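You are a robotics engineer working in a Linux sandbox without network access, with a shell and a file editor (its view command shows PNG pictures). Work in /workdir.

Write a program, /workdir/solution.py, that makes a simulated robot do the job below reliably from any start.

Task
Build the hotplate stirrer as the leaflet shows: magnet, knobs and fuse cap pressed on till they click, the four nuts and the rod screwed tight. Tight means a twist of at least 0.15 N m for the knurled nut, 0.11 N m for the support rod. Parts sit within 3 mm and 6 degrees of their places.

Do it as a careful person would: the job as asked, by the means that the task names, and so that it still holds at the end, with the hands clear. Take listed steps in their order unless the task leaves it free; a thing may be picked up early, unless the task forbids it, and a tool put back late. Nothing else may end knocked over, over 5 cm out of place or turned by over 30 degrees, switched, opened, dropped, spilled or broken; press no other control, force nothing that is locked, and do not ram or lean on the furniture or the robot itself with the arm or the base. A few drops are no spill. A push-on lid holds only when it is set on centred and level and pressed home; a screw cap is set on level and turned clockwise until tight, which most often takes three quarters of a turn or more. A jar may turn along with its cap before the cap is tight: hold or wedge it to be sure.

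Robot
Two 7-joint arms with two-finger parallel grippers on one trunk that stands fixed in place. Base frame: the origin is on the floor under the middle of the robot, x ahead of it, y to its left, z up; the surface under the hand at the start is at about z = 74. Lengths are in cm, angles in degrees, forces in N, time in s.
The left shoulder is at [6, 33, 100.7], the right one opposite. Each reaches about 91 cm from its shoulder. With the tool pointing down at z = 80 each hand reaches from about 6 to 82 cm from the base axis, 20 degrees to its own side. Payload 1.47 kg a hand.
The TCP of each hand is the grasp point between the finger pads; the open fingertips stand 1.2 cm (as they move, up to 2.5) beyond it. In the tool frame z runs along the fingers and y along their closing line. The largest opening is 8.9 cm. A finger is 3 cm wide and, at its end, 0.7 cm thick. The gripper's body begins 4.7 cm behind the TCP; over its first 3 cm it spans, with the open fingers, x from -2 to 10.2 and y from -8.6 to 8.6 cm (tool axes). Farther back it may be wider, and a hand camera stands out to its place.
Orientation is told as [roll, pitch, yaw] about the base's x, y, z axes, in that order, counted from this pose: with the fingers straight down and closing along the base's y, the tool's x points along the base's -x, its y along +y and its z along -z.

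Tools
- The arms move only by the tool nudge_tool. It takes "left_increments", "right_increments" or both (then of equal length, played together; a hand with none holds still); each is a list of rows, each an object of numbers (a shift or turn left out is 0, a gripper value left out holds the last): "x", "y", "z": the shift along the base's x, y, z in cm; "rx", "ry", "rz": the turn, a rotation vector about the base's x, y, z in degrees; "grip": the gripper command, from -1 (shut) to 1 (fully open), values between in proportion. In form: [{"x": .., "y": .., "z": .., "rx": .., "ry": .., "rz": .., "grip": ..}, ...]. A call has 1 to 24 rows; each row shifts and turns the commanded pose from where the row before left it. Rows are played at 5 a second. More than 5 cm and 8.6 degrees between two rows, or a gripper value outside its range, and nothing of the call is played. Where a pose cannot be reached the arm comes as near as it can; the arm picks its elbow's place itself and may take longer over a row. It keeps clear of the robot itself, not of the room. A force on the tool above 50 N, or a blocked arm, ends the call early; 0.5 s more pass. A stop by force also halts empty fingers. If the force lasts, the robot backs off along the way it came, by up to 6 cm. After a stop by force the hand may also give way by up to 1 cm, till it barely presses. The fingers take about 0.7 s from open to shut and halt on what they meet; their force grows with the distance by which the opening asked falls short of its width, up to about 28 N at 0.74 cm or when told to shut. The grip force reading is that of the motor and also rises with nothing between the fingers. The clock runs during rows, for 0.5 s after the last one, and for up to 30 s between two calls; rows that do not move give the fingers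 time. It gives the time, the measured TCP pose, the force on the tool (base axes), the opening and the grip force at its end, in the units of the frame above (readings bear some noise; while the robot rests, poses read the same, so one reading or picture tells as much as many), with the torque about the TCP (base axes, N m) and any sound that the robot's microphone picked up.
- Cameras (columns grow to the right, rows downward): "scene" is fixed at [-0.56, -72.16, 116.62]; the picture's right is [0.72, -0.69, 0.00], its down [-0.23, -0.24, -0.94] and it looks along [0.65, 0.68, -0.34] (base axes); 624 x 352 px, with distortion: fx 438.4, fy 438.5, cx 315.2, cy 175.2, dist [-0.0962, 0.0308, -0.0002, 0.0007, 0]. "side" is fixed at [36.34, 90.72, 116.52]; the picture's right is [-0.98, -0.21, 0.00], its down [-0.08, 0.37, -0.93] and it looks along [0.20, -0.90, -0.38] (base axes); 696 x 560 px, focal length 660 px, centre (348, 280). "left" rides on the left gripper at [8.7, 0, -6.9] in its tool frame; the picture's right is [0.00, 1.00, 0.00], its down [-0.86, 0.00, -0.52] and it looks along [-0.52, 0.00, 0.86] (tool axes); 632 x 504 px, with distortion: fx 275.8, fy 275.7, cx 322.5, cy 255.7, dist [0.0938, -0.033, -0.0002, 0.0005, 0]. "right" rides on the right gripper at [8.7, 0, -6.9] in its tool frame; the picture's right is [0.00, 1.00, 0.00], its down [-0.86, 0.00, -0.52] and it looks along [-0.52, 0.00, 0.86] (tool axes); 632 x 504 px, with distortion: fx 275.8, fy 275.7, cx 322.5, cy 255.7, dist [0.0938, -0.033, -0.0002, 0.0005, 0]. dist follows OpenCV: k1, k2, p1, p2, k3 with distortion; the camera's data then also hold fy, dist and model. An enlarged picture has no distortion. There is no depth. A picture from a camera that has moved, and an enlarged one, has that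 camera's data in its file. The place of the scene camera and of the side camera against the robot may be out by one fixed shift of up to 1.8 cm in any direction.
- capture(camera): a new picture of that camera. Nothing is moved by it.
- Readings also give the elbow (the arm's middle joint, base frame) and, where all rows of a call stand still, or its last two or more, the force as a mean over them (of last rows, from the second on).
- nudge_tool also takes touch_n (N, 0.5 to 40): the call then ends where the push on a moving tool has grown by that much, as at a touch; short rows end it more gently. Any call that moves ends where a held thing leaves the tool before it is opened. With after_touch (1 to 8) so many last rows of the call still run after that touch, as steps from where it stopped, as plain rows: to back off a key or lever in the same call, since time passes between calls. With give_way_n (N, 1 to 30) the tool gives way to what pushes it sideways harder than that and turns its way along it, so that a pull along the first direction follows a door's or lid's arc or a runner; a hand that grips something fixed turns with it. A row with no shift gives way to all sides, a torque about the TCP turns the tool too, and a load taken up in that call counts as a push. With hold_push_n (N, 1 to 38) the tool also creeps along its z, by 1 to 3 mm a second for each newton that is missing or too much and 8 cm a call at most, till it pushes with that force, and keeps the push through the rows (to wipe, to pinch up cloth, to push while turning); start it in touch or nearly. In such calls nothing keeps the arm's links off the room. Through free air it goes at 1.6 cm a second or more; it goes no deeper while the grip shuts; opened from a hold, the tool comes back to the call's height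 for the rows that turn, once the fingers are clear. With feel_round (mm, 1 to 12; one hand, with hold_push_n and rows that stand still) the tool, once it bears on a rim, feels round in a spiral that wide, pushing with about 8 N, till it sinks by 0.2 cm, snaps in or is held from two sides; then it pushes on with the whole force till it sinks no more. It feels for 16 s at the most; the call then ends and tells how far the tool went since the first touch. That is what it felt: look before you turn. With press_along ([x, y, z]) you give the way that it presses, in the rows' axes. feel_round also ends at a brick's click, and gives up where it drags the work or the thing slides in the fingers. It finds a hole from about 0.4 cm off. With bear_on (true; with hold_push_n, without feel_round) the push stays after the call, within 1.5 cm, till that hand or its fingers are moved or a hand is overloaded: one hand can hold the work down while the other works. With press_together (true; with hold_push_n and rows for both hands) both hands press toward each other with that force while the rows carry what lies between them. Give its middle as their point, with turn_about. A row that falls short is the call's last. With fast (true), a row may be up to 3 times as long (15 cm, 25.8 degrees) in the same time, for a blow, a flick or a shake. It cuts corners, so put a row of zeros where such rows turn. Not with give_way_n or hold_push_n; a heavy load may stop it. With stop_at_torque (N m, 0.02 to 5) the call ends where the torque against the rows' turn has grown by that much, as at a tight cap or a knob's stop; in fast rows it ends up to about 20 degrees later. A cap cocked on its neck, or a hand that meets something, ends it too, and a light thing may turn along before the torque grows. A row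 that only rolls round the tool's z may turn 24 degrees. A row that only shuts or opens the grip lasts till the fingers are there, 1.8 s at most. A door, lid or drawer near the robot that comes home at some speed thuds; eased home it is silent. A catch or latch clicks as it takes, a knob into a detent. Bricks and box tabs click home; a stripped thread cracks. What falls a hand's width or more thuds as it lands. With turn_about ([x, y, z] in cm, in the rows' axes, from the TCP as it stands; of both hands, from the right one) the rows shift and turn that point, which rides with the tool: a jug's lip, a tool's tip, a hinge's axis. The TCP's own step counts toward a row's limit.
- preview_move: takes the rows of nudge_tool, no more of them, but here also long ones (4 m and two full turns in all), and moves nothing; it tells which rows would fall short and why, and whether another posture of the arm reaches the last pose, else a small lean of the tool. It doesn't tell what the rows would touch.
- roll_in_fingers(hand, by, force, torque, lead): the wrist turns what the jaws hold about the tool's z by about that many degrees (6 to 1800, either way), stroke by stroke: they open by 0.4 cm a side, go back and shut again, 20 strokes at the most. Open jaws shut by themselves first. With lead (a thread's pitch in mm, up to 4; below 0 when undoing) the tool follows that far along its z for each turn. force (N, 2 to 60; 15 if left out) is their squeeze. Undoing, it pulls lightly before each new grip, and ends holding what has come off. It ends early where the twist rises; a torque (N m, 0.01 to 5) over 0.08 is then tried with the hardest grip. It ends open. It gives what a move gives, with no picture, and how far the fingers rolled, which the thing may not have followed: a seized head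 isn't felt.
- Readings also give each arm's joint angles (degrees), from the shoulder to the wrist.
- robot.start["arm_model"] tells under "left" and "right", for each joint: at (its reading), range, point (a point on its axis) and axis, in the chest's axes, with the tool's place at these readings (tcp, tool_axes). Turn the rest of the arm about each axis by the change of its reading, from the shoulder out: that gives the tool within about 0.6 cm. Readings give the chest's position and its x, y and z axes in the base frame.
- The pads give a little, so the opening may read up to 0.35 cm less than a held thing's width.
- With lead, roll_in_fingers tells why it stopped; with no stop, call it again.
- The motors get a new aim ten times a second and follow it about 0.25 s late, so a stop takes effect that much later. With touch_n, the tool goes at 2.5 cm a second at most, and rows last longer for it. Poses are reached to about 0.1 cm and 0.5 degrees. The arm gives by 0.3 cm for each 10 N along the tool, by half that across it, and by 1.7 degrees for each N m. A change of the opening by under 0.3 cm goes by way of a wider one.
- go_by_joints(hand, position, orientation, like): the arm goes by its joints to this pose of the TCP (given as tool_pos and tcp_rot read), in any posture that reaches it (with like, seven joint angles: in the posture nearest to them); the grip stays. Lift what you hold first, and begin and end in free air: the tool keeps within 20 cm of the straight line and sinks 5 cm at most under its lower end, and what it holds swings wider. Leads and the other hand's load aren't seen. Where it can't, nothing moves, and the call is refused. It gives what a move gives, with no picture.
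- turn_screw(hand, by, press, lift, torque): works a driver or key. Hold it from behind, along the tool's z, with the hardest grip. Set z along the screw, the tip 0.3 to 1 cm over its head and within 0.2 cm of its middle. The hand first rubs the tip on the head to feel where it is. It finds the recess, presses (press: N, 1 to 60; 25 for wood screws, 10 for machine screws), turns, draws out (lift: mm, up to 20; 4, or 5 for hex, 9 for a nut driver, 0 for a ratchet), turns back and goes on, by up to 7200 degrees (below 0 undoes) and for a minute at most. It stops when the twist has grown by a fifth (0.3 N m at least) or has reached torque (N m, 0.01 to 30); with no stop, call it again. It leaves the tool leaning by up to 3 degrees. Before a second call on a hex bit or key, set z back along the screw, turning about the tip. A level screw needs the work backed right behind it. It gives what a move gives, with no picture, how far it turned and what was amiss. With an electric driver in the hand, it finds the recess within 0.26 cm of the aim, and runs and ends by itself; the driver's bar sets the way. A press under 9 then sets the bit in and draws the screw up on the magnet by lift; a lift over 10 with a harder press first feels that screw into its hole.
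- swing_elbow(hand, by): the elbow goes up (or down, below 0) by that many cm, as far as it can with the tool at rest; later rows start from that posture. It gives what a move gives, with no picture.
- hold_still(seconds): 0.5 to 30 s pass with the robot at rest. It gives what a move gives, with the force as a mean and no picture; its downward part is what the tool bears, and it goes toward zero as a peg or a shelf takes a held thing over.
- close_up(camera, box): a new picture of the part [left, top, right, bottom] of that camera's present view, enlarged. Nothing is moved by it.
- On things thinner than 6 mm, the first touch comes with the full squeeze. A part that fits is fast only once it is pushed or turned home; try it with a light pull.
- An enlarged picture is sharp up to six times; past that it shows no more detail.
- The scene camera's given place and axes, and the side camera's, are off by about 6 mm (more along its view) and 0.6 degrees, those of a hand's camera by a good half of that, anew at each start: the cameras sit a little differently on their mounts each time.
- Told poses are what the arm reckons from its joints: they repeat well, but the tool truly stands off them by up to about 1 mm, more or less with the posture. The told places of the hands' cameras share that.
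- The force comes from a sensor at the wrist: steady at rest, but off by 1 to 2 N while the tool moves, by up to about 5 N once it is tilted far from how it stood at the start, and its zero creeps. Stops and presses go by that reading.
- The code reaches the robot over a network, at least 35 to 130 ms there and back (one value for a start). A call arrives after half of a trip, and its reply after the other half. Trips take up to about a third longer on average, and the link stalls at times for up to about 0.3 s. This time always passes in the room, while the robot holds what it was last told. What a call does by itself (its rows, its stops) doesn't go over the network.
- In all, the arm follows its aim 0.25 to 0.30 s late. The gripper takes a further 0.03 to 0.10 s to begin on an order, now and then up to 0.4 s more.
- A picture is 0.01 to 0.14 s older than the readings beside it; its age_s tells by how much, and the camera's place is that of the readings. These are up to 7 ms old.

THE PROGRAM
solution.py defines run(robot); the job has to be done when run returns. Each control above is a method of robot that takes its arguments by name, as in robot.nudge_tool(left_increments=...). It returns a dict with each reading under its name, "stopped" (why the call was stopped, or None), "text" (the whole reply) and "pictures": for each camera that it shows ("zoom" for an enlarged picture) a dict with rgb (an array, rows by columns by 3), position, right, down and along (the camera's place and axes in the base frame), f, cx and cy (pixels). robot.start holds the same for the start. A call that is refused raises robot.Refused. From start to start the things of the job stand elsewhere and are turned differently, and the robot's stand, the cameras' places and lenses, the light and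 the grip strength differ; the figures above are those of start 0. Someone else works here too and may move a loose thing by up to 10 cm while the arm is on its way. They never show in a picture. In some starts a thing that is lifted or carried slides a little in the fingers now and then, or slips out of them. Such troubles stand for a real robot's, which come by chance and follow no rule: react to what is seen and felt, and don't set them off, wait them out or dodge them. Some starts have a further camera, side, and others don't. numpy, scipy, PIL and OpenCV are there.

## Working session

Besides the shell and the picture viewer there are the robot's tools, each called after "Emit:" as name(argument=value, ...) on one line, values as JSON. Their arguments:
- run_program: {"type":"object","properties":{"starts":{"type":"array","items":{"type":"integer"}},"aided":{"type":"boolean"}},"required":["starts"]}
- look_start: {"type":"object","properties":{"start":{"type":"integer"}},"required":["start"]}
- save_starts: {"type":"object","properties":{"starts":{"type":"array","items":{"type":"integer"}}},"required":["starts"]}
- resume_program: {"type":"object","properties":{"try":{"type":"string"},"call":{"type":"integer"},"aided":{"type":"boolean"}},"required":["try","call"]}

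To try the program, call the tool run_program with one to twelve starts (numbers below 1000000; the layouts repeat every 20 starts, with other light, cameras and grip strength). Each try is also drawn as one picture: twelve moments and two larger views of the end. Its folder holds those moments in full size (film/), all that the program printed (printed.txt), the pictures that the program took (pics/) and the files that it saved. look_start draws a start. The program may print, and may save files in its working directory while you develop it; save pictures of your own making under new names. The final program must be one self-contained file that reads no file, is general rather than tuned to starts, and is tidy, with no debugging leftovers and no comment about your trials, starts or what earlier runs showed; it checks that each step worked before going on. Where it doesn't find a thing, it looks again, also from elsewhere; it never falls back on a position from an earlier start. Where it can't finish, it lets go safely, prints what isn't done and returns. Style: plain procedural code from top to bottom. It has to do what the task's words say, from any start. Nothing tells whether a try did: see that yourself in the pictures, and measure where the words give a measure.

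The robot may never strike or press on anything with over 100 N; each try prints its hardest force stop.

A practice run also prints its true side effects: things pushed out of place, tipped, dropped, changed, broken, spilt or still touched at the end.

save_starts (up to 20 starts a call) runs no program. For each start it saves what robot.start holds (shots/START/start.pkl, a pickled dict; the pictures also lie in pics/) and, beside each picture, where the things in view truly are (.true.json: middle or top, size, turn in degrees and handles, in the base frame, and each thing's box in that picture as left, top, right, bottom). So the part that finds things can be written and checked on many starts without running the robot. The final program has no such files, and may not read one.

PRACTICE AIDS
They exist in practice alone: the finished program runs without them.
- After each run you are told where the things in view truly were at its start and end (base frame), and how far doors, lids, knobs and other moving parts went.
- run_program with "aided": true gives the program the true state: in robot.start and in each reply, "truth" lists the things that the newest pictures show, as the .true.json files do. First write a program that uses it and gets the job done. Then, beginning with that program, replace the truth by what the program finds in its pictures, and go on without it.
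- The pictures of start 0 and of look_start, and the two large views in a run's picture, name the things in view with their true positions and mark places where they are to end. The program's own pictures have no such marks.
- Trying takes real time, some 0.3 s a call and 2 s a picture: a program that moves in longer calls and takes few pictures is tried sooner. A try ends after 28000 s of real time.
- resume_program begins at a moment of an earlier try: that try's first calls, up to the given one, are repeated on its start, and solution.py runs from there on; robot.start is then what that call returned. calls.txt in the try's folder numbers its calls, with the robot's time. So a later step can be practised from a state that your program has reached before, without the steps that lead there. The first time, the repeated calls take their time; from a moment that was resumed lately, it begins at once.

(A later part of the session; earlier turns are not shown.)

```bash
cd /workdir; cat src/60_plan.py src/70_handle.py
```

```text
# ---------------------------------------------------------------- choosing grasps and places

# Where the fingers take each kind: x and y of the spot, how low the fingertips go, the way in which they close
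# (0 is along y), the width there, and the opening with which they come.
GRIPS = {
    'housing': [(-5.2, 0, 3.3, 90, 0.55, 3.1)],
    'fuse': [(0, 0, 2.35, 0, 0.62, 2.0)], 'rod': [(0, 0, 16.0, 0, 1.0, 3.0)],
    'board': [(0, 0, 0.7, 90, 1.77, 2.9), (0, 0, 0.7, 0, 3.56, 4.8)],
    'panel': [(-0.1, 0, 0.48, 90, 2.4, 3.8), (-0.1, 0, 0.48, 0, 4.18, 5.4)],
    'motor': [(0, 0, 1.7, 0, 4.38, 5.7)], 'magnet': [(0, 0, 0.17, 0, 4.78, 6.0)], 'cap': [(0, 0, 0.5, 0, 2.06, 3.3)],
    'red knob': [(0, 0, 0.4, 0, 2.94, 4.2)], 'blue knob': [(0, 0, 0.4, 0, 2.94, 4.2)],
    'shield': [(0, 6.52, 0.28, 0, 0.15, 1.8)], 'heater': [(0, 0, 0.7, 0, 1.98, 2.7)],
    'spacer': [(0, 0, 1.0, 0, 1.6, 2.8)], 'nut': [(0, 0, 0.17, 0, 2.16, 3.3)]}
LOOSE = 0.7


def first(pair):
    return pair[0]


def like_poses(kind, pose):
    """All the poses that a thing may as well be said to have."""
    axes = [pose[:3, :3]] if kind in SYMMETRY else [upright_along(pose[:3, 2]), upright_along(-pose[:3, 2])]
    return [centred(kind, middle_of(kind, pose), base @ turn([0, 0, yaw]))
            for base in axes[:2 if kind == 'spacer' else 1] for yaw in range(0, 360, SYMMETRY.get(kind, 15))]


def grasps_of(kind, steepest, highest=0.0):
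    """The ways to hold a kind, the plainest first. Each has the tool's pose in the thing's frame.

    Where the fingers reach below the thing's foot, it can only be set down with a drop, of the highest at most.
    """
    leans = [lean for lean in (0, 15, -15, 35, -35, 45, -45, 55, -55) if abs(lean) <= steepest]
    slides = (0, 0.4, -0.4, 0.75, -0.75, 1.1, -1.1) if steepest else (0,)
    grasps = []
    for rank, (x, y, low, way, width, opening) in enumerate(GRIPS[kind]):
        coming, leaving = [np.vstack([hand_points(width + 0.3), hand_points(wide)]) for wide in (opening, width + LOOSE)]
        for flip, lean, slide, rise in product((0, 180) if kind in SYMMETRY else (0,), leans, slides, (0, 0.25, 0.45)):
            axes = turn([0, 0, way + flip]) @ turn([0, lean, 0]) @ DOWN
            pose = pose_of([x, y, low + rise] - axes @ [slide, 0, tip_reach(width)], axes)
            inner = carry(pose, coming[:, :3])
            drop = max(0, (coming[:, 3] - inner[:, 2]).max() + 0.02)
            if drop <= highest and distance_to(SHAPES[kind], inner).min() > 0.07:
                grasps.append(dict(cost=0.3 * rank + abs(lean) / 25 + abs(slide) + 3 * rise + 2 * drop, pose=pose, drop=drop,
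                                   width=width, opening=opening, coming=coming, leaving=leaving))
    return sorted(grasps, key=lambda grasp: grasp['cost'])


def lying_grasps(kind):
    """The ways to hold a round thing that lies on its side from above: by its two ends, or across it."""
    radius, length = BOUNDS[kind][[1, 5]]
    ways = [(turn([side * 90, 0, 0]) @ DOWN, length) for side in (1, -1)] + [(turn([0, side * 90, 0]) @ DOWN, 2 * radius) for side in (1, -1)]
    grasps = []
    for axes, width in ways:
        points = np.vstack([hand_points(width + 0.3), hand_points(width + 1.3)])
        for slide, deep in product((0, 0.5, -0.5, 1, -1), (0.35, -0.15 if width == length else 0.15)):
            pose = pose_of([0, 0, length / 2] - axes @ [slide, 0, tip_reach(width) - deep], axes)
            grasps.append(dict(cost=abs(slide) + 2 * (deep < 0.3), pose=pose, drop=0.1,
                               width=width, opening=width + 1.3, coming=points, leaving=points))
    return sorted(grasps, key=lambda grasp: grasp['cost'])


def strain(job, hand, tool, wanted):
    """How awkward a tool pose is for the arm, given the winding that it would like; infinite where it is out of reach."""
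    if tool[2, 2] > -0.5 or abs(tool[2, 1]) > 0.6:
        return np.inf
    spare, wound = spare_reach(job, hand, tool), winding(job, hand, tool)
    if spare < 1.2 or not 6 < wound < 350:
        return np.inf
    failures = sum(2 if off_by(tool, pose) < 5 else 0.6 * (gap(tool[:3, 3], pose[:3, 3]) < 4)
                   for other, pose in job['failed'] if other == hand)
    across = max(0, -SIDE[hand] * heading(tool[:3, 3] - job['shoulder'][hand]) - 40) / 15
    return 0.5 * max(0, 4 - spare) + max(0, abs(wound - 175) - 145) / 20 + abs(wound - wanted) / 300 + 1 + tool[2, 2] + across + failures


def best_tool(job, hand, options, wanted, points, things, limit):
    """Of some (cost, tool pose) pairs, the one that suits the arm best and leaves it room, if that costs under a limit."""
    best = (limit, None)
    for cost, tool in sorted([(cost + strain(job, hand, tool, wanted), tool) for cost, tool in options], key=first):
        if cost >= best[0]:
            break
        if (carry(tool, points[:, :3])[:, 2] - points[:, 3]).min() > TABLE and arm_room(job, hand, tool, points, things).min() > 0:
            room = min(arm_room(job, hand, shifted(tool, back * -tool[:3, 2]), points, things).min() for back in (0.5, 3.5))
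            best = min(best, (cost + 5 * max(0, 0.5 - room), tool), key=first)
    return best


def plan(job, thing, grasps, goals):
    """The cheapest way to take a thing with one of some grasps to one of some (cost, pose) goals; None if there is none."""
    kind, others = thing['kind'], all_but(job, thing)
    starts, best = like_poses(kind, thing['pose']), dict(cost=12.0)
    for grasp, hand in product(grasps, SIDE):
        cost = grasp['cost'] + 0.4 * (hand != job['hand'])
        if cost >= best['cost']:
            continue
        takes = [(cost, start @ grasp['pose']) for start in starts]
        cost, take = best_tool(job, hand, takes, wound_now(job, hand), grasp['coming'], others, best['cost'])
        if take is None:
            continue
        wanted = 165 + 400 * SIDE[hand] if kind == 'rod' else winding(job, hand, take)
        puts = [(cost + extra, shifted(goal @ grasp['pose'], [0, 0, grasp['drop']])) for extra, goal in goals]
        cost, put = best_tool(job, hand, puts, wanted, grasp['leaving'], others, best['cost'])
        if put is not None:
            best = dict(cost=cost, hand=hand, grasp=grasp, take=take, put=put)
    return best if 'hand' in best else None


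def free_places(job, thing, hands, shunned):
    """Some (cost, pose) pairs at which a thing can stand level and in the clear, where one of the hands reaches it."""
    kind, bounds = thing['kind'], BOUNDS[thing['kind']]
    cells = CHART.reshape(-1, 3)
    ground = ground_at(job, cells)
    standing = [other for other in all_but(job, thing) + shunned if not other['kind'].endswith('mat')]
    free = room_at([dict(other, pose=shifted(other['pose'], [0, 0, 9])) for other in standing], cells + [0, 0, 10], 0 * ground) > 1
    clear = 0
    for level, colour in ((TABLE, 'table'), (TABLE + MAT, 'mat')):
        usable = (free & (ground == level)).reshape(CHART.shape[:2]) & (cv2.blur(job['chart'][colour], (3, 3)) > 0.45)
        clear = clear + 0.5 * cv2.distanceTransform(np.uint8(usable), cv2.DIST_L2, 5)
    far = np.min([np.abs(gap(cells.T, job['shoulder'][hand]) - 48) for hand in hands], 0)
    costs = 0.35 * np.maximum(0, bounds[1] + 3 - clear.ravel()) + 0.3 * np.maximum(0, far - 16) + gap(cells.T, thing['pose'][:3, 3]) / 50
    costs[(clear.ravel() < bounds[1] + 0.3) | (far > 21)] = np.inf
    rim = [[x, y, 0] for x in np.linspace(*bounds[:2], 5) for y in np.linspace(*bounds[2:4], 7)]
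    places = []
    for _ in range(6):
        cell = costs.argmin()
        for yaw in range(0, 360, 30) if np.isfinite(costs[cell]) else ():
            pose = flat_pose(*cells[cell, :2], ground[cell], yaw)
            if kind not in SYMMETRY or sample(clear, 2 * (carry(pose, rim) - cells[0])[None, :, 1::-1]).min() > 0.3:
                places.append((costs[cell], pose))
        costs[gap(cells.T, cells[cell]) < 8] = np.inf
    return places


def reach_over(job, hand, point):
    """The spare reach of a hand that points down at a point."""
    return spare_reach(job, hand, pose_of(point, DOWN))


def housing_place(job):
    """Where on the bare table the housing should stand, so that the arms reach all its seats and the top plate."""
    housing = things_of(job, 'housing')[0]
    rods = things_of(job, 'rod')
    rod_hands = [hand for hand in SIDE if hand == 'left' or (rods and reach_over(job, hand, carry(rods[0]['pose'], [0, 0, 20])) > 2.5)]
    wishes = [(rod_hands, (11.3, 5, 25.5), 4.0), (['left'], (2.1, 0, 13), 2.0), (['left'], (11.3, -5, 12), 0.7)]
    wishes += [(['right'], (x, y, 13), 0.25) for x, y in STUDS + [(-9.6, 4.6), (-9.6, -4.6)]]
    # The farther the right hand must lean to get at the top plate, the more room it needs in front of it.
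    corner = np.full(2, np.inf)
    for plate in things_of(job, 'top'):
        lack = max(0, 2.5 - reach_over(job, 'right', plate['pose'][:3, 3] + [0, -7.5, 4]))
        corner = plate['pose'][:2, 3] - [min(17.5, 11.5 + 0.6 * lack), 20]
    between_mats = np.abs(CHART[0, :, 1] - housing['pose'][1, 3]) < 7
    table_edge = CHART[np.argmax(cv2.blur(job['chart']['table'][:, between_mats], (1, 5)).mean(1) > 0.5), 0, 0]
    foot = surface(dict(blocks=[(-13.3, 13.3, -8.3, 8.3, 0, 0.1)]), 2.0, 0)[:, :3]
    options = [(np.inf, housing['pose'])]
    for x, y in product(np.arange(-18, 0.1), np.arange(-5, 5.1, 0.5)):
        pose = shifted(housing['pose'], [x, y, 0])
        if (x, y) == (0, 0) or (ground_at(job, carry(pose, foot)).max() == TABLE and carry(pose, foot)[:, 0].min() > table_edge - 2):
            cost = sum(weight * max(0, 3 - max(reach_over(job, hand, carry(pose, seat)) for hand in hands)) for hands, seat, weight in wishes)
            cost += np.maximum(0, pose[:2, 3] - corner).sum() + 0.05 * np.hypot(x, 2 * y)
            options.append((cost + ((x, y) != (0, 0)) * (0.7 + 0.4 * len(in_the_way(job, pose))), pose))
    return min(options, key=first)[1]


def in_the_way(job, place):
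    """The loose things that the housing would meet, or come too near, on its way to a place."""
    start = things_of(job, 'housing')[0]['pose']
    met = []
    for thing in things_of(job, *GRIPS):
        if thing['kind'] not in ('housing', *ON_MAT) and 'seat' not in thing:
            points = carry(thing['pose'], surface(dict(blocks=[BOUNDS[thing['kind']]]), 3.0, 0)[:, :3])
            before, after = [distance_to(SHAPES['housing'], local(pose, points)).min() for pose in (start, place)]
            if after < min(1.5, before - 0.3):
                met.append(thing)
    return met


# ---------------------------------------------------------------- surveying

# How many there are of each kind, in the order in which they are told apart best.
COUNTS = {'housing': 1, 'top': 1, 'shield': 1, 'heater': 1, 'rod': 1, 'fuse': 1, 'board': 1, 'panel': 1, 'magnet': 1,
          'motor': 1, 'red knob': 1, 'blue knob': 1, 'nut': 4, 'cap': 1, 'spacer': 4}

# Two rounds of lookouts for the left hand, mirrored for the right: x, y, z, lean and winding.
LOOKOUTS = [[(38, 23, 104, 0, 15), (60, 23, 104, 0, 15), (60, 23, 104, 25, 15)],
            [(48, 44, 102, 0, 15), (76, 33, 101, 35, 15), (44, 6, 102, 0, 40), (68, 12, 104, 25, 170)]]


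def calibrate(job, hand):
    """Finds how a hand's camera sits on its mount, from the open fingers in its picture."""
    view = make_view(job['robot'].close_up(camera=hand, box=[130, 270, 510, 504])['pictures']['zoom'])
    error, support = camera_error(dict(view, camera=job['camera'][hand]), width_of(job, hand))
    if support > job['calibrated'][hand]:
        job['camera_error'][hand], job['calibrated'][hand] = error, support


def survey(job):
    """Looks over the table with both hands, from new places each time, and lists the things that are not known yet."""
    rounds = job['surveys']
    job['surveys'] += 1
    views = []
    for hand in SIDE:
        take_turn(job, hand)
        own = []
        for x, y, z, lean, wound in LOOKOUTS[rounds % 2]:
            aside = 5 * direction(100 * rounds) * (rounds > 1)
            travel(job, hand, within_reach(job, hand, pointing_down(job, hand, [x, y * SIDE[hand], z] + aside, wound, lean)), 8.88)
            if job['calibrated'][hand] < 0.6:
                calibrate(job, hand)
            own.append(look(job, hand))
        tint = job['tint'].setdefault(hand, table_tint(own))
        for view in own:
            sort_colours(view, tint)
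            view['hidden_by'] = view['hidden_by'][:1]
        views += own
    if not things_of(job, 'plates mat') or not things_of(job, 'parts mat'):
        job['chart'] = chart_of(views)
        job['things'] += [thing for thing in find_furniture(views, job['chart']) if not things_of(job, thing['kind'])]
    for kind, count in COUNTS.items():
        missing = count - len(things_of(job, kind))
        if missing > 0:
            found = [(merit - 0.4 * sum(gap(pose[:3, 3], place) < 2 for place in job['mistaken']), pose)
                     for merit, pose in sightings(views, kind, job['things'])]
            job['things'] += [dict(kind=kind, pose=pose) for pose in best_of(found, missing)]


def set_pose(job, thing, pose):
    """Notes where a thing is. What is built into the housing moves with it."""
    thing['pose'] = pose
    for other in job['things']:
        if thing['kind'] == 'housing' and 'seat' in other:
            other['pose'] = pose @ other['seat']


def plausible(job, views, kind, pose):
    """Whether a fit can be the thing itself, and not just like edges of something else."""
    if kind == 'top':
        pixels = project(views[0], carry(pose, [[x, y, BOUNDS['top'][5]] for x in range(-4, 5) for y in range(-4, 5)]))[0]
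        dark, light = np.percentile(sample(views[0]['lab'], pixels[None])[0, :, 0], [20, 80])
        return dark > max(40, 0.8 * light)
    lures = things_of(job, 'leaflet', 'rod') if kind != 'rod' else []
    return pose[2, 3] > TABLE - 1 and room_at(lures, middle_of(kind, pose)[None], np.zeros(1))[0] > 0.3


def forget(job, thing):
    job['things'] = all_but(job, thing)
    job['mistaken'].append(middle_of(thing['kind'], thing['pose']))


def grounded(job, views, kind, pose):
    """The pose of a level thing, set down on what it stands on. Where that is sure, the camera's seat is learnt too."""
    x0, x1, y0, y1 = BOUNDS[kind][:4] + [-0.4, 0.4, -0.4, 0.4]
    levels = np.unique(ground_at(job, carry(pose, [[x, y, 0] for x in (x0, 0, x1) for y in (y0, 0, y1)])))
    near = 0.5 if len(levels) == 1 else 0.29
    if kind in ('rod', 'fuse') and levels.max() > TABLE + MAT:
        levels, near = [TABLE + MAT], 3.0
    rise = min(np.subtract(levels, pose[2, 3]), key=abs)
    if abs(rise) > near:
        return pose
    if near != 0.5 or kind in ON_MAT:
        return fit(views, SHAPES[kind], shifted(pose, [0, 0, rise]), [0.3, 0.3, 0.001, 0.01, 0.01, 2], 0.2)[0]
    hand = job['hand']
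    pose, job['certainty'][hand] = fit_with_camera(views, SHAPES[kind], shifted(pose, [0, 0, rise]), job['certainty'][hand])
    job['camera_error'][hand] = np.linalg.solve(views[0]['tool'] @ job['camera'][hand], views[0]['camera'])
    return pose


def inspect(job, thing, hands=SIDE):
    """Measures a thing from near by, from two sides. Forgets it, and tells so, if it is not there."""
    kind = thing['kind']
    middle, radius = middle_of(kind, thing['pose']), np.linalg.norm(BOUNDS[kind][1::2] * [1, 1, 0.5])
    distance = float(np.clip(9 + radius, 11, 18))
    span = min(7.0, 2.0 + radius) if thing.pop('fallen', False) else 2.0
    hands = sorted(SIDE, key=lambda hand: (hand not in hands, max(60, gap(middle, job['shoulder'][hand])) + 3 * (hand != job['hand'])))
    hand, tools = next(((hand, tools) for hand in hands if len(tools := viewpoints(job, hand, thing, distance)) == 2), (None, ()))
    views = []
    for tool in tools:
        take_turn(job, hand)
        travel(job, hand, tool)
        views.append(look(job, hand, middle, radius + span + 0.5, thing))
    job['views'] = views
    pose, support = measure(views, kind, middle, span) if views else (None, 0)
    if support > (0.4 if kind == 'housing' else 0.5) and plausible(job, views, kind, pose):
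        pose = grounded(job, views, kind, pose) if tilt_of(pose) < 0.5 else pose
        set_pose(job, thing, right_way_round(views, kind, pose, thing['pose']) if kind in ONE_WAY_UP else pose)
        return True
    forget(job, thing)
    return False


def fetch(job, kind):
    """A loose thing of a kind, freshly measured; the one last handled comes first."""
    for searches in range(5):
        if searches:
            survey(job)
        loose = [thing for thing in things_of(job, kind) if 'seat' not in thing]
        for thing in sorted(loose, key=lambda thing: (not thing.get('handled'), thing['pose'][0, 3])):
            thing['goes'] = thing.get('goes', 0) + 1
            if thing['goes'] > 3 and 'felt' not in thing and kind in ('spacer', 'nut', 'cap'):
                forget(job, thing)
            elif inspect(job, thing):
                return thing
    raise LookupError(f'no {kind} was found')


def track_housing(job, hand, trust):
    """Measures the housing anew from where the hand is. Its last pose is preferred by some share of the edges."""
    housing, slack = things_of(job, 'housing')[0], [0.3, 0.3, 0.001, 0.001, 0.001, 1.5]
    view = look(job, hand, subject=housing)
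    pose, support = fit([view], SHAPES['housing'], housing['pose'], slack, 0.25)
    turned = [housing['pose'] @ flat_pose(0, 0, 0, yaw) for yaw in np.arange(-4, 4.1, 0.5)]
    other = best_fit([view], SHAPES['housing'], best_of(scan(view, SHAPES['housing'], turned, 1.2, 0.12), 3), slack, 0.25)
    if other[1] > support + trust * (support > 0.5):
        pose, support = other
    if support < 0.4:
        job['housing_astray'] = True
        raise RuntimeError('the housing is not where it was')
    set_pose(job, housing, pose)


# ---------------------------------------------------------------- handling

def pick(job, thing, move):
    """Shuts the fingers on a thing, as a planned move says."""
    hand, take, grasp = move['hand'], move['take'], move['grasp']
    take_turn(job, hand)
    job['trying'] = (hand, take)
    ready = within_reach(job, hand, take @ pose_of([0, 0, -6.5 if thing['kind'] == 'rod' else -3.5]))
    travel(job, hand, ready, grasp['opening'])
    settle(job, hand, ready)
    thing['handled'] = True
    touched = move_to(job, hand, take, 0.35, touch_n=4)
    if touched and off_by(tool_of(job, hand), take) < 1.0:
        play(job, hand, [grip_row(grasp['width'] + 0.3)])
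        touched = move_to(job, hand, take, 0.2, touch_n=4)
    if touched:
        raise RuntimeError(f"the fingers met something at the {thing['kind']}")
    settle(job, hand, take)
    play(job, hand, [grip_row(0)])
    if not -0.45 < width_of(job, hand) - grasp['width'] < 0.25 or width_of(job, hand) < 0.02:
        raise RuntimeError(f"the fingers missed the {thing['kind']}")
    job['held'] = dict(hand=hand, thing=thing, pose=np.linalg.inv(grasp['pose']), width=width_of(job, hand))
    job['held']['origin'] = take @ job['held']['pose']
    thing['felt'] = True
    job['trying'] = (hand, move['put'])


def lift(job):
    held = job['held']
    if shift_by(job, held['hand'], [0, 0, 2.0], 0.4, touch_n=9):
        let_go(job)
        raise RuntimeError(f"the {held['thing']['kind']} is caught")


def let_go(job):
    """Opens the fingers a little and draws them back."""
    hand = job['hand']
    kind = job['held']['thing']['kind'] if job['held'] else None
    job['held'] = None
    play(job, hand, [grip_row(width_of(job, hand) + (1.5 if kind in ('shield', 'housing') else LOOSE))])
    move_to(job, hand, within_reach(job, hand, tool_of(job, hand) @ pose_of([0, 0, -6.5 if kind == 'rod' else -4])), 1.0)


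def set_down(job, put):
    """Lowers the held thing till the tool is at a pose, or till it touches, and lets go."""
    hand = job['hand']
    travel(job, hand, shifted(put, [0, 0, 2.0]))
    settle(job, hand, shifted(put, [0, 0, 2.0]))
    shift_by(job, hand, [0, 0, -2.05], 0.15, touch_n=3)
    if job['held']['thing']['kind'] in ('rod', 'fuse') and tool_of(job, hand)[2, 3] > put[2, 3] + 0.4:
        play(job, hand, [{}] * 5, hold_push_n=4, press_along=[0, 0, -1], feel_round=3)
    let_go(job)


def set_aside(job, thing, hands, shunned=()):
    """Stands a thing upright on a free place, where one of the hands can take it from above."""
    kind, places = thing['kind'], free_places(job, thing, hands, list(shunned))
    lying = [(cost, centred(kind, carry(pose, [0, 0, BOUNDS[kind][1]]), pose[:3, :3] @ turn([0, 90, 0]))) for cost, pose in places]
    on_head = tilt_of(thing['pose']) > 130
    if on_head:
        # What stands on its head gets only as far as its side in one go.
        thing['pose'] = end_for_end(kind, thing['pose'])
        places = [(cost + 2 * drop, shifted(pose, [0, 0, drop])) for cost, pose in lying for drop in (0, 0.6, 1.2)]
    move = plan(job, thing, grasps_of(kind, 55, 1.2 if kind == 'nut' else 0.55), places)
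    if move is None and kind not in SYMMETRY and tilt_of(thing['pose']) > 50:
        # What lies too awkwardly to be stood up is first laid down anew, with its top toward the robot.
        places = [(cost, pose) for cost, pose in lying if pose[0, 2] < -0.4 and pose[:3, 2] @ thing['pose'][:3, 2] < 0.8]
        move = plan(job, thing, lying_grasps(kind), [(cost, like) for cost, pose in places for like in like_poses(kind, pose)])
    if move is None:
        raise RuntimeError(f'the {kind} cannot be taken where it is')
    pick(job, thing, move)
    lift(job)
    set_down(job, move['put'])
    thing['set_aside'] = True
    if on_head:
        thing['pose'] = end_for_end(kind, thing['pose'])


def check_hold(job):
    """Measures how the held thing sits in the fingers."""
    held = job['held']
    kind, tool = held['thing']['kind'], tool_of(job, held['hand'])
    shape, guess = SHAPES[kind], tool @ held['pose']
    view = look(job, held['hand'], middle_of(kind, guess), np.linalg.norm(BOUNDS[kind][1::2] * [1, 1, 0.5]) + 1.5, held['thing'])
    swivel = 3.0 if kind in SYMMETRY else 1.0 if kind == 'rod' else 0.2
    pose, support = fit([view], shape, guess, [0.15, 0.05, 0.04, swivel, swivel, swivel], 0.7 if kind == 'shield' else 0.2, tool[:3, :3])
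    slid = [(tool @ pose_of([x, 0, z + 2], turn([0, swing, 0])) @ pose_of([0, 0, -2]) @ held['pose'])
            for x, z, swing in product((-0.3, 0, 0.3), (0, 0.3, 0.6, 1.0), (-14, -7, 0, 7, 14))]
    for guess in best_of(scan(view, shape, slid, 0.1, 0.1), 3) if support < 0.65 else ():
        other, other_support = fit([view], shape, guess, [0.3, 0.05, 0.3, swivel, 6, swivel], 0.2, tool[:3, :3])
        if other_support > support + 0.12:
            pose, support = other, other_support
    if support < 0.35:
        raise RuntimeError(f'the {kind} is not seen in the fingers')
    held['thing']['pose'], held['pose'] = pose, np.linalg.inv(tool) @ pose


def recover(job):
    """After a setback: puts back what is held, or else draws the hand back."""
    job['setbacks'] += 1
    if job['trying']:
        job['failed'].append(job['trying'])
    job['trying'] = None
    if job['held']:
        set_down(job, job['held']['origin'] @ np.linalg.inv(job['held']['pose']))
    else:
        let_go(job)
```

```bash
cd /workdir; cat src/85_screw.py src/90_job.py
```

```text
# ---------------------------------------------------------------- screwing

# For what is screwed: the z in the housing at which its thread begins, the pitch, and the twist that counts as tight.
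THREADS = {'nut': (8.95, 0.1, 0.15), 'rod': (6.6, 0.125, 0.11)}
LAST_TURN = 30


def free_windings(job, hand, point, width, things):
    """The two ends of the widest sweep that a hand pointing down at a point has room for, in clockwise order."""
    runs, points = [[]], hand_points(width)
    for wound in range(15, 340, 9):
        if arm_room(job, hand, pointing_down(job, hand, point, wound), points, things).min() > 0:
            runs[-1].append(wound)
        else:
            runs.append([])
    sweep = max(runs, key=len)
    if len(sweep) < 7:
        raise RuntimeError('there is no room to turn the hand')
    return (sweep[-1], sweep[0])[::SIDE[hand]]


def roll_by(job, hand, angle, sink=0.0, **options):
    """Turns a hand that points down clockwise by an angle, while it sinks. Tells whether it was stopped."""
    count = max(1, int(np.ceil(abs(angle) / 24)))
    return play(job, hand, [dict(rz=-angle / count, z=-sink / count)] * count, **options)


def shut_on(job, hand, kind):
    play(job, hand, [grip_row(0)])
    if abs(width_of(job, hand) - GRIPS[kind][0][4]) > 0.3:
        raise RuntimeError(f'the fingers missed the {kind}')


def loosen(job, hand, kind):
    play(job, hand, [grip_row(GRIPS[kind][0][4] + LOOSE)])


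def screw_down(job, seat):
    """Turns the held thing down its thread, stroke by stroke, till it is stiff. The fingers end loose round it."""
    hand, held = job['hand'], job['held']
    kind, foot, tool = held['thing']['kind'], held['thing']['pose'][:3, 3], tool_of(job, hand)
    pitch, depth, top = THREADS[kind][1], max(0, foot[2] - seat[2, 3]), np.r_[foot[:2], tool[2, 3]]
    start, end = free_windings(job, hand, top - [0, 0, depth - 0.1], held['width'] + LOOSE, all_but(job, held['thing']))
    if kind == 'rod':
        # The rod must not be let go before its thread has caught.
        angles = np.arange(0, max(9, SIDE[hand] * (wound_now(job, hand) - end)), 8)
        poses = [pose_of(foot, turn([0, 0, -angle])) @ shifted(tool, -foot - [0, 0, pitch * angle / 360]) for angle in angles]
        play(job, hand, rows_along(poses), stop_at_torque=0.06)
    elif not min(start, end) - 10 < wound_now(job, hand) < max(start, end) + 10:
        # Something stands between the hand's camera and its sweep, so the hand goes round overhead.
        let_go(job)
        travel(job, hand, pointing_down(job, hand, top + [0, 0, 3], start))
        settle(job, hand, pointing_down(job, hand, top + [0, 0, 3], start))
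        if move_to(job, hand, pointing_down(job, hand, top, start), 0.35, touch_n=4):
            raise RuntimeError('the fingers met something at the nut')
    job['held'], turned, stiff = None, 0, 0
    while True:
        loosen(job, hand, kind)
        if SIDE[hand] * (wound_now(job, hand) - end) < LAST_TURN + 20:
            roll_by(job, hand, SIDE[hand] * (wound_now(job, hand) - start))
        wound = wound_now(job, hand)
        goal = pointing_down(job, hand, top - [0, 0, min(depth, pitch * turned / 360)], wound)
        if off_by(tool_of(job, hand), goal) > 0.25:
            move_to(job, hand, goal)
        if stiff == (2 if pitch * turned / 360 > 0.75 * depth - 0.1 else 4) or turned > 3200:
            return
        shut_on(job, hand, kind)
        sweep = SIDE[hand] * (wound - end)
        stopped = roll_by(job, hand, sweep, pitch * sweep / 360, stop_at_torque=0.06)
        stroke = SIDE[hand] * (wound - wound_now(job, hand))
        stiff = stiff + 1 if stopped and stroke < 10 else int(stopped)
        turned += max(20, stroke)


def tighten_nut(job):
    """Twists the nut with the hardest grip till the wrist feels more than the twist that counts as tight."""
    hand = job['hand']
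    tool, beyond = tool_of(job, hand), 0.055
    for _ in range(10):
        shut_on(job, hand, 'nut')
        stopped = play(job, hand, [dict(rz=-2.0)] * 20, stop_at_torque=THREADS['nut'][2] + beyond)
        play(job, hand, [dict(rz=-1.5)] * 5)
        loaded = twist_felt(job)
        loosen(job, hand, 'nut')
        # A nut that is down on the plate goes on bearing a twist; a jolt can stop the hand at one that is not.
        twist = abs(loaded - twist_felt(job))
        if twist > (0.08 if stopped else THREADS['nut'][2] + 0.025):
            return
        beyond *= 0.7 if twist > 0.08 else 1
        move_to(job, hand, tool)
    raise RuntimeError('the nut does not get tight')


def helping_pose(job, hand, rod):
    """The pose with which a hand best leans in to take the rod by its middle."""
    points, best = hand_points(3.0), (np.inf, None)
    things = all_but(job, rod) + [dict(kind='hand', pose=tool_of(job, OTHER[hand]))]
    for way, lean, height in product(range(0, 360, 10), (50, 60, 70), (8.5, 10, 11.5)):
        place = carry(rod['pose'], [0, 0, height])
        tools = [pose_of(place, turn([0, 0, way - angle]) @ turn([0, -lean, 0]) @ DOWN) for angle in (0, LAST_TURN)]
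        tools += [tools[0] @ pose_of([0, 0, -back]) for back in (5, 12)]
        spare, wound = np.array([(spare_reach(job, hand, tool), winding(job, hand, tool)) for tool in tools]).T
        aside = abs(wrapped(way - LAST_TURN / 2 + 30 * SIDE[hand] - heading(place - job['shoulder'][hand])))
        failures = sum(other == hand and off_by(tools[0], pose) < 5 for other, pose in job['failed'])
        cost = aside / 30 + abs(lean - 60) / 40 + 0.3 * max(0, 6 - spare.min()) + 2 * failures
        if cost < best[0] and spare.min() > 1.5 and np.abs(wound - 180).max() < 160 and np.ptp(wound) < 90:
            room = min(arm_room(job, hand, tool, points, things).min() for tool in tools)
            best = min(best, (cost + 2 * (2 - room) if room > 0.3 else np.inf, tools[0]), key=first)
    if best[1] is None:
        raise RuntimeError('there is no room for a second hand at the rod')
    return best[1]


def twist_felt(job):
    """The twist about the vertical that both wrists feel together."""
    return sum(job['read'][hand + '_torque'][2] for hand in SIDE)


def tighten_rod(job, rod):
    """One hand slips on the smooth rod before it is tight, so the other takes it lower down and both twist it."""
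    upper, lower = job['hand'], OTHER[job['hand']]
    roll_by(job, upper, SIDE[upper] * (wound_now(job, upper) - 180) - LAST_TURN / 2)
    move_to(job, upper, pointing_down(job, upper, carry(rod['pose'], [0, 0, 20.6]), wound_now(job, upper)))
    tool = helping_pose(job, lower, rod)
    job['trying'] = (lower, tool)
    try:
        travel(job, lower, tool @ pose_of([0, 0, -12]), 3.0)
        move_to(job, lower, tool @ pose_of([0, 0, -5]))
        if move_to(job, lower, tool, 0.5, touch_n=5) or off_by(tool_of(job, lower), tool) > 1:
            raise RuntimeError('the second hand did not get to the rod')
        twists = []
        while len(twists) < 2 or (len(twists) < 6 and max(twists) < THREADS['rod'][2] + 0.015):
            for hand in SIDE:
                shut_on(job, hand, 'rod')
            play_both(job, {hand: [dict(rz=-LAST_TURN / 20)] * 20 for hand in SIDE})
            loaded = twist_felt(job)
            play_both(job, {hand: [grip_row(2.5)] for hand in SIDE})
            twists.append(loaded - twist_felt(job))
            play_both(job, {hand: [dict(rz=LAST_TURN / 4)] * 4 for hand in SIDE})
        # The fingers creep once the hands rest, so the twist that is read is about half of that during the stroke.
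        if max(*twists, 2 * np.mean(twists)) < THREADS['rod'][2]:
            raise RuntimeError('the rod does not get tight')
    finally:
        loosen(job, lower, 'rod')
        move_to(job, lower, within_reach(job, lower, tool_of(job, lower) @ pose_of([0, 0, -12])))
        park(job, lower)


# ---------------------------------------------------------------- the job

# The steps in the leaflet's order. Each has a kind, the x, y and z of its foot in the housing once it is home,
# the z at which it first meets its seat, and the force with which it is pushed there.
STEPS = [('fuse', 11.31, -5, 5.8, 8.0, 4), ('board', -9.0, 0, 3.6, 4.5, 6), ('motor', 2.11, 0, 1.4, 2.3, 8),
         ('cap', 11.31, -5, 7.5, 9.0, 16), ('panel', -8.9, 0, 5.8, 7.4, 5), ('magnet', 2.11, 0, 4.6, 5.55, 12),
         ('red knob', -9.6, 4.62, 6.2, 7.4, 16), ('blue knob', -9.6, -4.62, 6.2, 7.4, 16),
         ('shield', 2.11, 0, 5.8, 9.33, 4), *[('spacer', x, y, 5.95, 9.33, 4) for x, y in STUDS],
         ('heater', 2.11, 0, 7.95, 9.33, 6), *[('nut', x, y, 8.3, 9.33, 4) for x, y in STUDS],
         ('top', 2.11, 0, TOP_FOOT, 9.33, 4), ('rod', 11.31, 5, 5.8, 7.1, 4)]
CLICKING = ('cap', 'magnet', 'red knob', 'blue knob')


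def new_job(robot):
    start = robot.start
    job = dict(robot=robot, read={}, things=[], hand='left', held=None, trying=None, clicked=False, housing_astray=True,
               setbacks=0, surveys=0, drags=0, failed=[], mistaken=[], tint={})
    note(job, start)
    job['shoulder'] = {hand: np.array(start['chest position']) + [6, 33 * side, 0] for hand, side in SIDE.items()}
    job['lens'] = {hand: start['pictures'][hand] for hand in SIDE}
    job['camera'] = {hand: np.linalg.inv(tool_of(job, hand)) @ make_view(job['lens'][hand])['camera'] for hand in SIDE}
    job['camera_error'] = {hand: np.eye(4) for hand in SIDE}
    job['certainty'] = {hand: np.diag(1 / np.r_[0.07, 0.07, 0.05, np.radians([0.25] * 3)] ** 2) for hand in SIDE}
    job['calibrated'] = {hand: 0.0 for hand in SIDE}
    return job


def seat_of(job, step, z=None):
    return things_of(job, 'housing')[0]['pose'] @ pose_of([step[1], step[2], step[3] if z is None else z])


def squared_up(kind, pose, seat):
    """A seat's pose, turned as nearly like a thing's pose as the thing's symmetry allows."""
    own = heading(pose[:3, 0] + np.cross(pose[:3, 1], [0, 0, 1]))
    return flat_pose(*seat[:3, 3], own + (wrapped(heading(seat[:3, 0]) - own, SYMMETRY[kind]) if kind in SYMMETRY else 0))


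def is_at(kind, pose, seat, above=0.25, aside=0.5):
    """Whether a thing stands square on a seat, or at most some way above and beside it."""
    turned = np.linalg.norm(turn_vector(squared_up(kind, pose, seat)[:3, :3] @ pose[:3, :3].T))
    return gap(pose[:3, 3], seat[:3, 3]) < aside and -0.4 < pose[2, 3] - seat[2, 3] < above and turned < 5


def set_housing(job):
    """Drags the housing by its divider to where the arms reach all its seats. Tells whether it stands there."""
    housing = fetch(job, 'housing')
    place = housing_place(job)
    shut = any('seat' in panel for panel in things_of(job, 'panel'))
    if gap(place[:3, 3], housing['pose'][:3, 3]) < 0.9 + 0.5 * job['drags'] or job['drags'] > 4 or shut:
        # The other hand measures it too, which teaches that hand how its camera sits.
        pose = housing['pose']
        return inspect(job, housing, [OTHER[job['hand']]]) and off_by(pose, housing['pose']) < 2
    if any(len(things_of(job, kind)) < count for kind, count in COUNTS.items()):
        survey(job)
    for thing in in_the_way(job, place):
        if not inspect(job, thing):
            return False
        set_aside(job, thing, ['right'], [dict(housing, pose=place)])
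    job['drags'] += 1
    move = plan(job, housing, grasps_of('housing', 35), [(0, place)])
    if move is None:
        raise RuntimeError('the housing cannot be taken')
    pick(job, housing, move)
    shift = place[:3, 3] - housing['pose'][:3, 3]
    shift_by(job, move['hand'], shift * (1 + 0.6 / np.linalg.norm(shift)), 0.6, touch_n=30)
    let_go(job)
    return False


def put_in(job, step, put):
    """Brings the held thing over its seat, lowers it and pushes it as deep as it goes without turning."""
    kind, _, _, foot, rim, push = step
    held, hand = job['held'], job['hand']
    foot = THREADS[kind][0] if kind in THREADS else foot
    rise = max(rim, 5.0) + 1.2 - foot
    travel(job, hand, shifted(put, [0, 0, rise]))
    for trust in (0.2, 0, 0):
        check_hold(job)
        track_housing(job, hand, trust)
        seat = squared_up(kind, held['thing']['pose'], seat_of(job, step, foot))
        put = seat @ np.linalg.inv(held['pose'])
        settle(job, hand, shifted(put, [0, 0, rise]), held['pose'][:3, 3])
        if not move_to(job, hand, shifted(put, [0, 0, rim - foot + 0.5]), 0.4, touch_n=4):
            settle(job, hand, shifted(put, [0, 0, rim - foot + 0.5]), held['pose'][:3, 3])
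            shift_by(job, hand, [0, 0, foot - rim - 0.75], 0.12, touch_n=2.5)
        margin = min(0.6 * (rim - foot), max(0.3, 0.2 * (rim - foot)))
        feel = dict(feel_round=3) if held['thing']['pose'][2, 3] > seat[2, 3] + margin else {}
        play(job, hand, [{}] * 5, hold_push_n=push, press_along=[0, 0, -1], **feel)
        if held['thing']['pose'][2, 3] < seat[2, 3] + margin or (kind in CLICKING and job['clicked']):
            return
        shift_by(job, hand, [0, 0, seat[2, 3] + rise - held['thing']['pose'][2, 3]], 0.5, touch_n=9)
    raise RuntimeError(f'the {kind} does not go into its seat')


def press_home(job, step):
    """Presses on a thing with shut fingers till it clicks."""
    kind = step[0]
    top = seat_of(job, step, step[3] + BOUNDS[kind][5] + tip_reach(0))
    options = [(0, pose @ pose_of([0, 0, 0], DOWN)) for pose in like_poses('cap', top)]
    for hand in sorted(SIDE, key=lambda hand: hand != job['hand']):
        tool = best_tool(job, hand, options, 100, hand_points(0), [thing for thing in job['things'] if thing['kind'] != kind], 9)[1]
        if tool is not None:
            take_turn(job, hand)
            travel(job, hand, shifted(tool, [0, 0, 2]), 0)
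            shift_by(job, hand, [0, 0, -2.3], 0.12, touch_n=3)
            for force in (15, 28):
                if not job['clicked']:
                    play(job, hand, [{}] * 6, hold_push_n=force)
            shift_by(job, hand, [0, 0, 4], 1.0)
            return
    raise RuntimeError(f'no hand reaches the {kind}')


def seen_home(job, thing, step):
    """Whether a thing sits in its seat, as seen from where the hand is or else from two sides."""
    kind = thing['kind']
    seat = squared_up(kind, thing['pose'], seat_of(job, step))
    thing['pose'] = seat
    view = look(job, job['hand'], middle_of(kind, seat), np.linalg.norm(BOUNDS[kind][1::2] * [1, 1, 0.5]) + 1.5, thing)
    pose, support = fit([view], SHAPES[kind], seat, [0.05, 0.05, 0.4, 1, 1, 1], 0.25)
    return (support > 0.5 and is_at(kind, pose, seat)) or (inspect(job, thing) and is_at(kind, thing['pose'], seat))


def build_in(job, step):
    """One go at a step. Tells whether the step is done."""
    kind = step[0]
    thing = fetch(job, kind)
    home, seat = seat_of(job, step), seat_of(job, step, THREADS[kind][0] if kind in THREADS else None)
    started = is_at(kind, thing['pose'], home, seat[2, 3] - home[2, 3] + 0.25)
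    job['clicked'] = job['clicked'] and started
    if kind == 'top':
        carry_top(job, thing, seat)
    elif kind in THREADS or not started:
        grasps = grasps_of(kind, 0 if kind in (*CLICKING, *THREADS, 'shield', 'heater') else 35)
        move = plan(job, thing, grasps, [(0, pose) for pose in like_poses(kind, seat) if pose[2, 2] > 0])
        if move is None and kind in ON_MAT:
            raise RuntimeError(f'no hand can bring the {kind} to its seat')
        if move is None or (move['cost'] > 6 and not thing.get('set_aside') and kind not in ON_MAT):
            # If it has been set aside before, it is the seat that may be out of reach.
            job['housing_astray'] = thing.get('set_aside', False)
            set_aside(job, thing, [hand for hand in SIDE if reach_over(job, hand, seat[:3, 3] + [0, 0, 5]) > 1.5] or SIDE)
            return False
        pick(job, thing, move)
        if not started:
            lift(job)
            put_in(job, step, move['put'])
        if kind in THREADS:
            screw_down(job, seat_of(job, step))
            thing['pose'][2, 3] = home[2, 3]
            tighten_nut(job) if kind == 'nut' else tighten_rod(job, thing)
        let_go(job)
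    job['trying'] = None
    if kind == 'top':
        centre_top(job, thing)
    elif not seen_home(job, thing, step):
        raise RuntimeError(f'the {kind} is not in its seat')
    if kind in CLICKING and not job['clicked']:
        press_home(job, step)
    thing['seat'] = np.linalg.inv(things_of(job, 'housing')[0]['pose']) @ squared_up(kind, thing['pose'], seat_of(job, step))
    job['clicked'] = False
    return True


def persevere(job, step):
    """Goes at a step, with the housing in place, till it is done or has failed too often."""
    failures = (RuntimeError, job['robot'].Refused)
    troubled = False
    for _ in range(16):
        try:
            if troubled:
                recover(job)
            troubled = False
            if job['housing_astray']:
                job['housing_astray'] = not set_housing(job)
            elif build_in(job, step):
                return
        except failures as trouble:
            print('setback:', trouble)
            troubled = True
    raise LookupError(f'the {step[0]} could not be built in')


def run(robot):
    job = new_job(robot)
    for done, step in enumerate(STEPS):
        try:
            persevere(job, step)
        except LookupError as trouble:
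            print(f'Stopped: {trouble}. Not done:', ', '.join(step[0] for step in STEPS[done:]))
            break
    for hand in SIDE:
        try:
            if held_by(job, hand):
                recover(job)
            park(job, hand)
        except (RuntimeError, robot.Refused) as trouble:
            print(f'The {hand} hand is not clear:', trouble)
```

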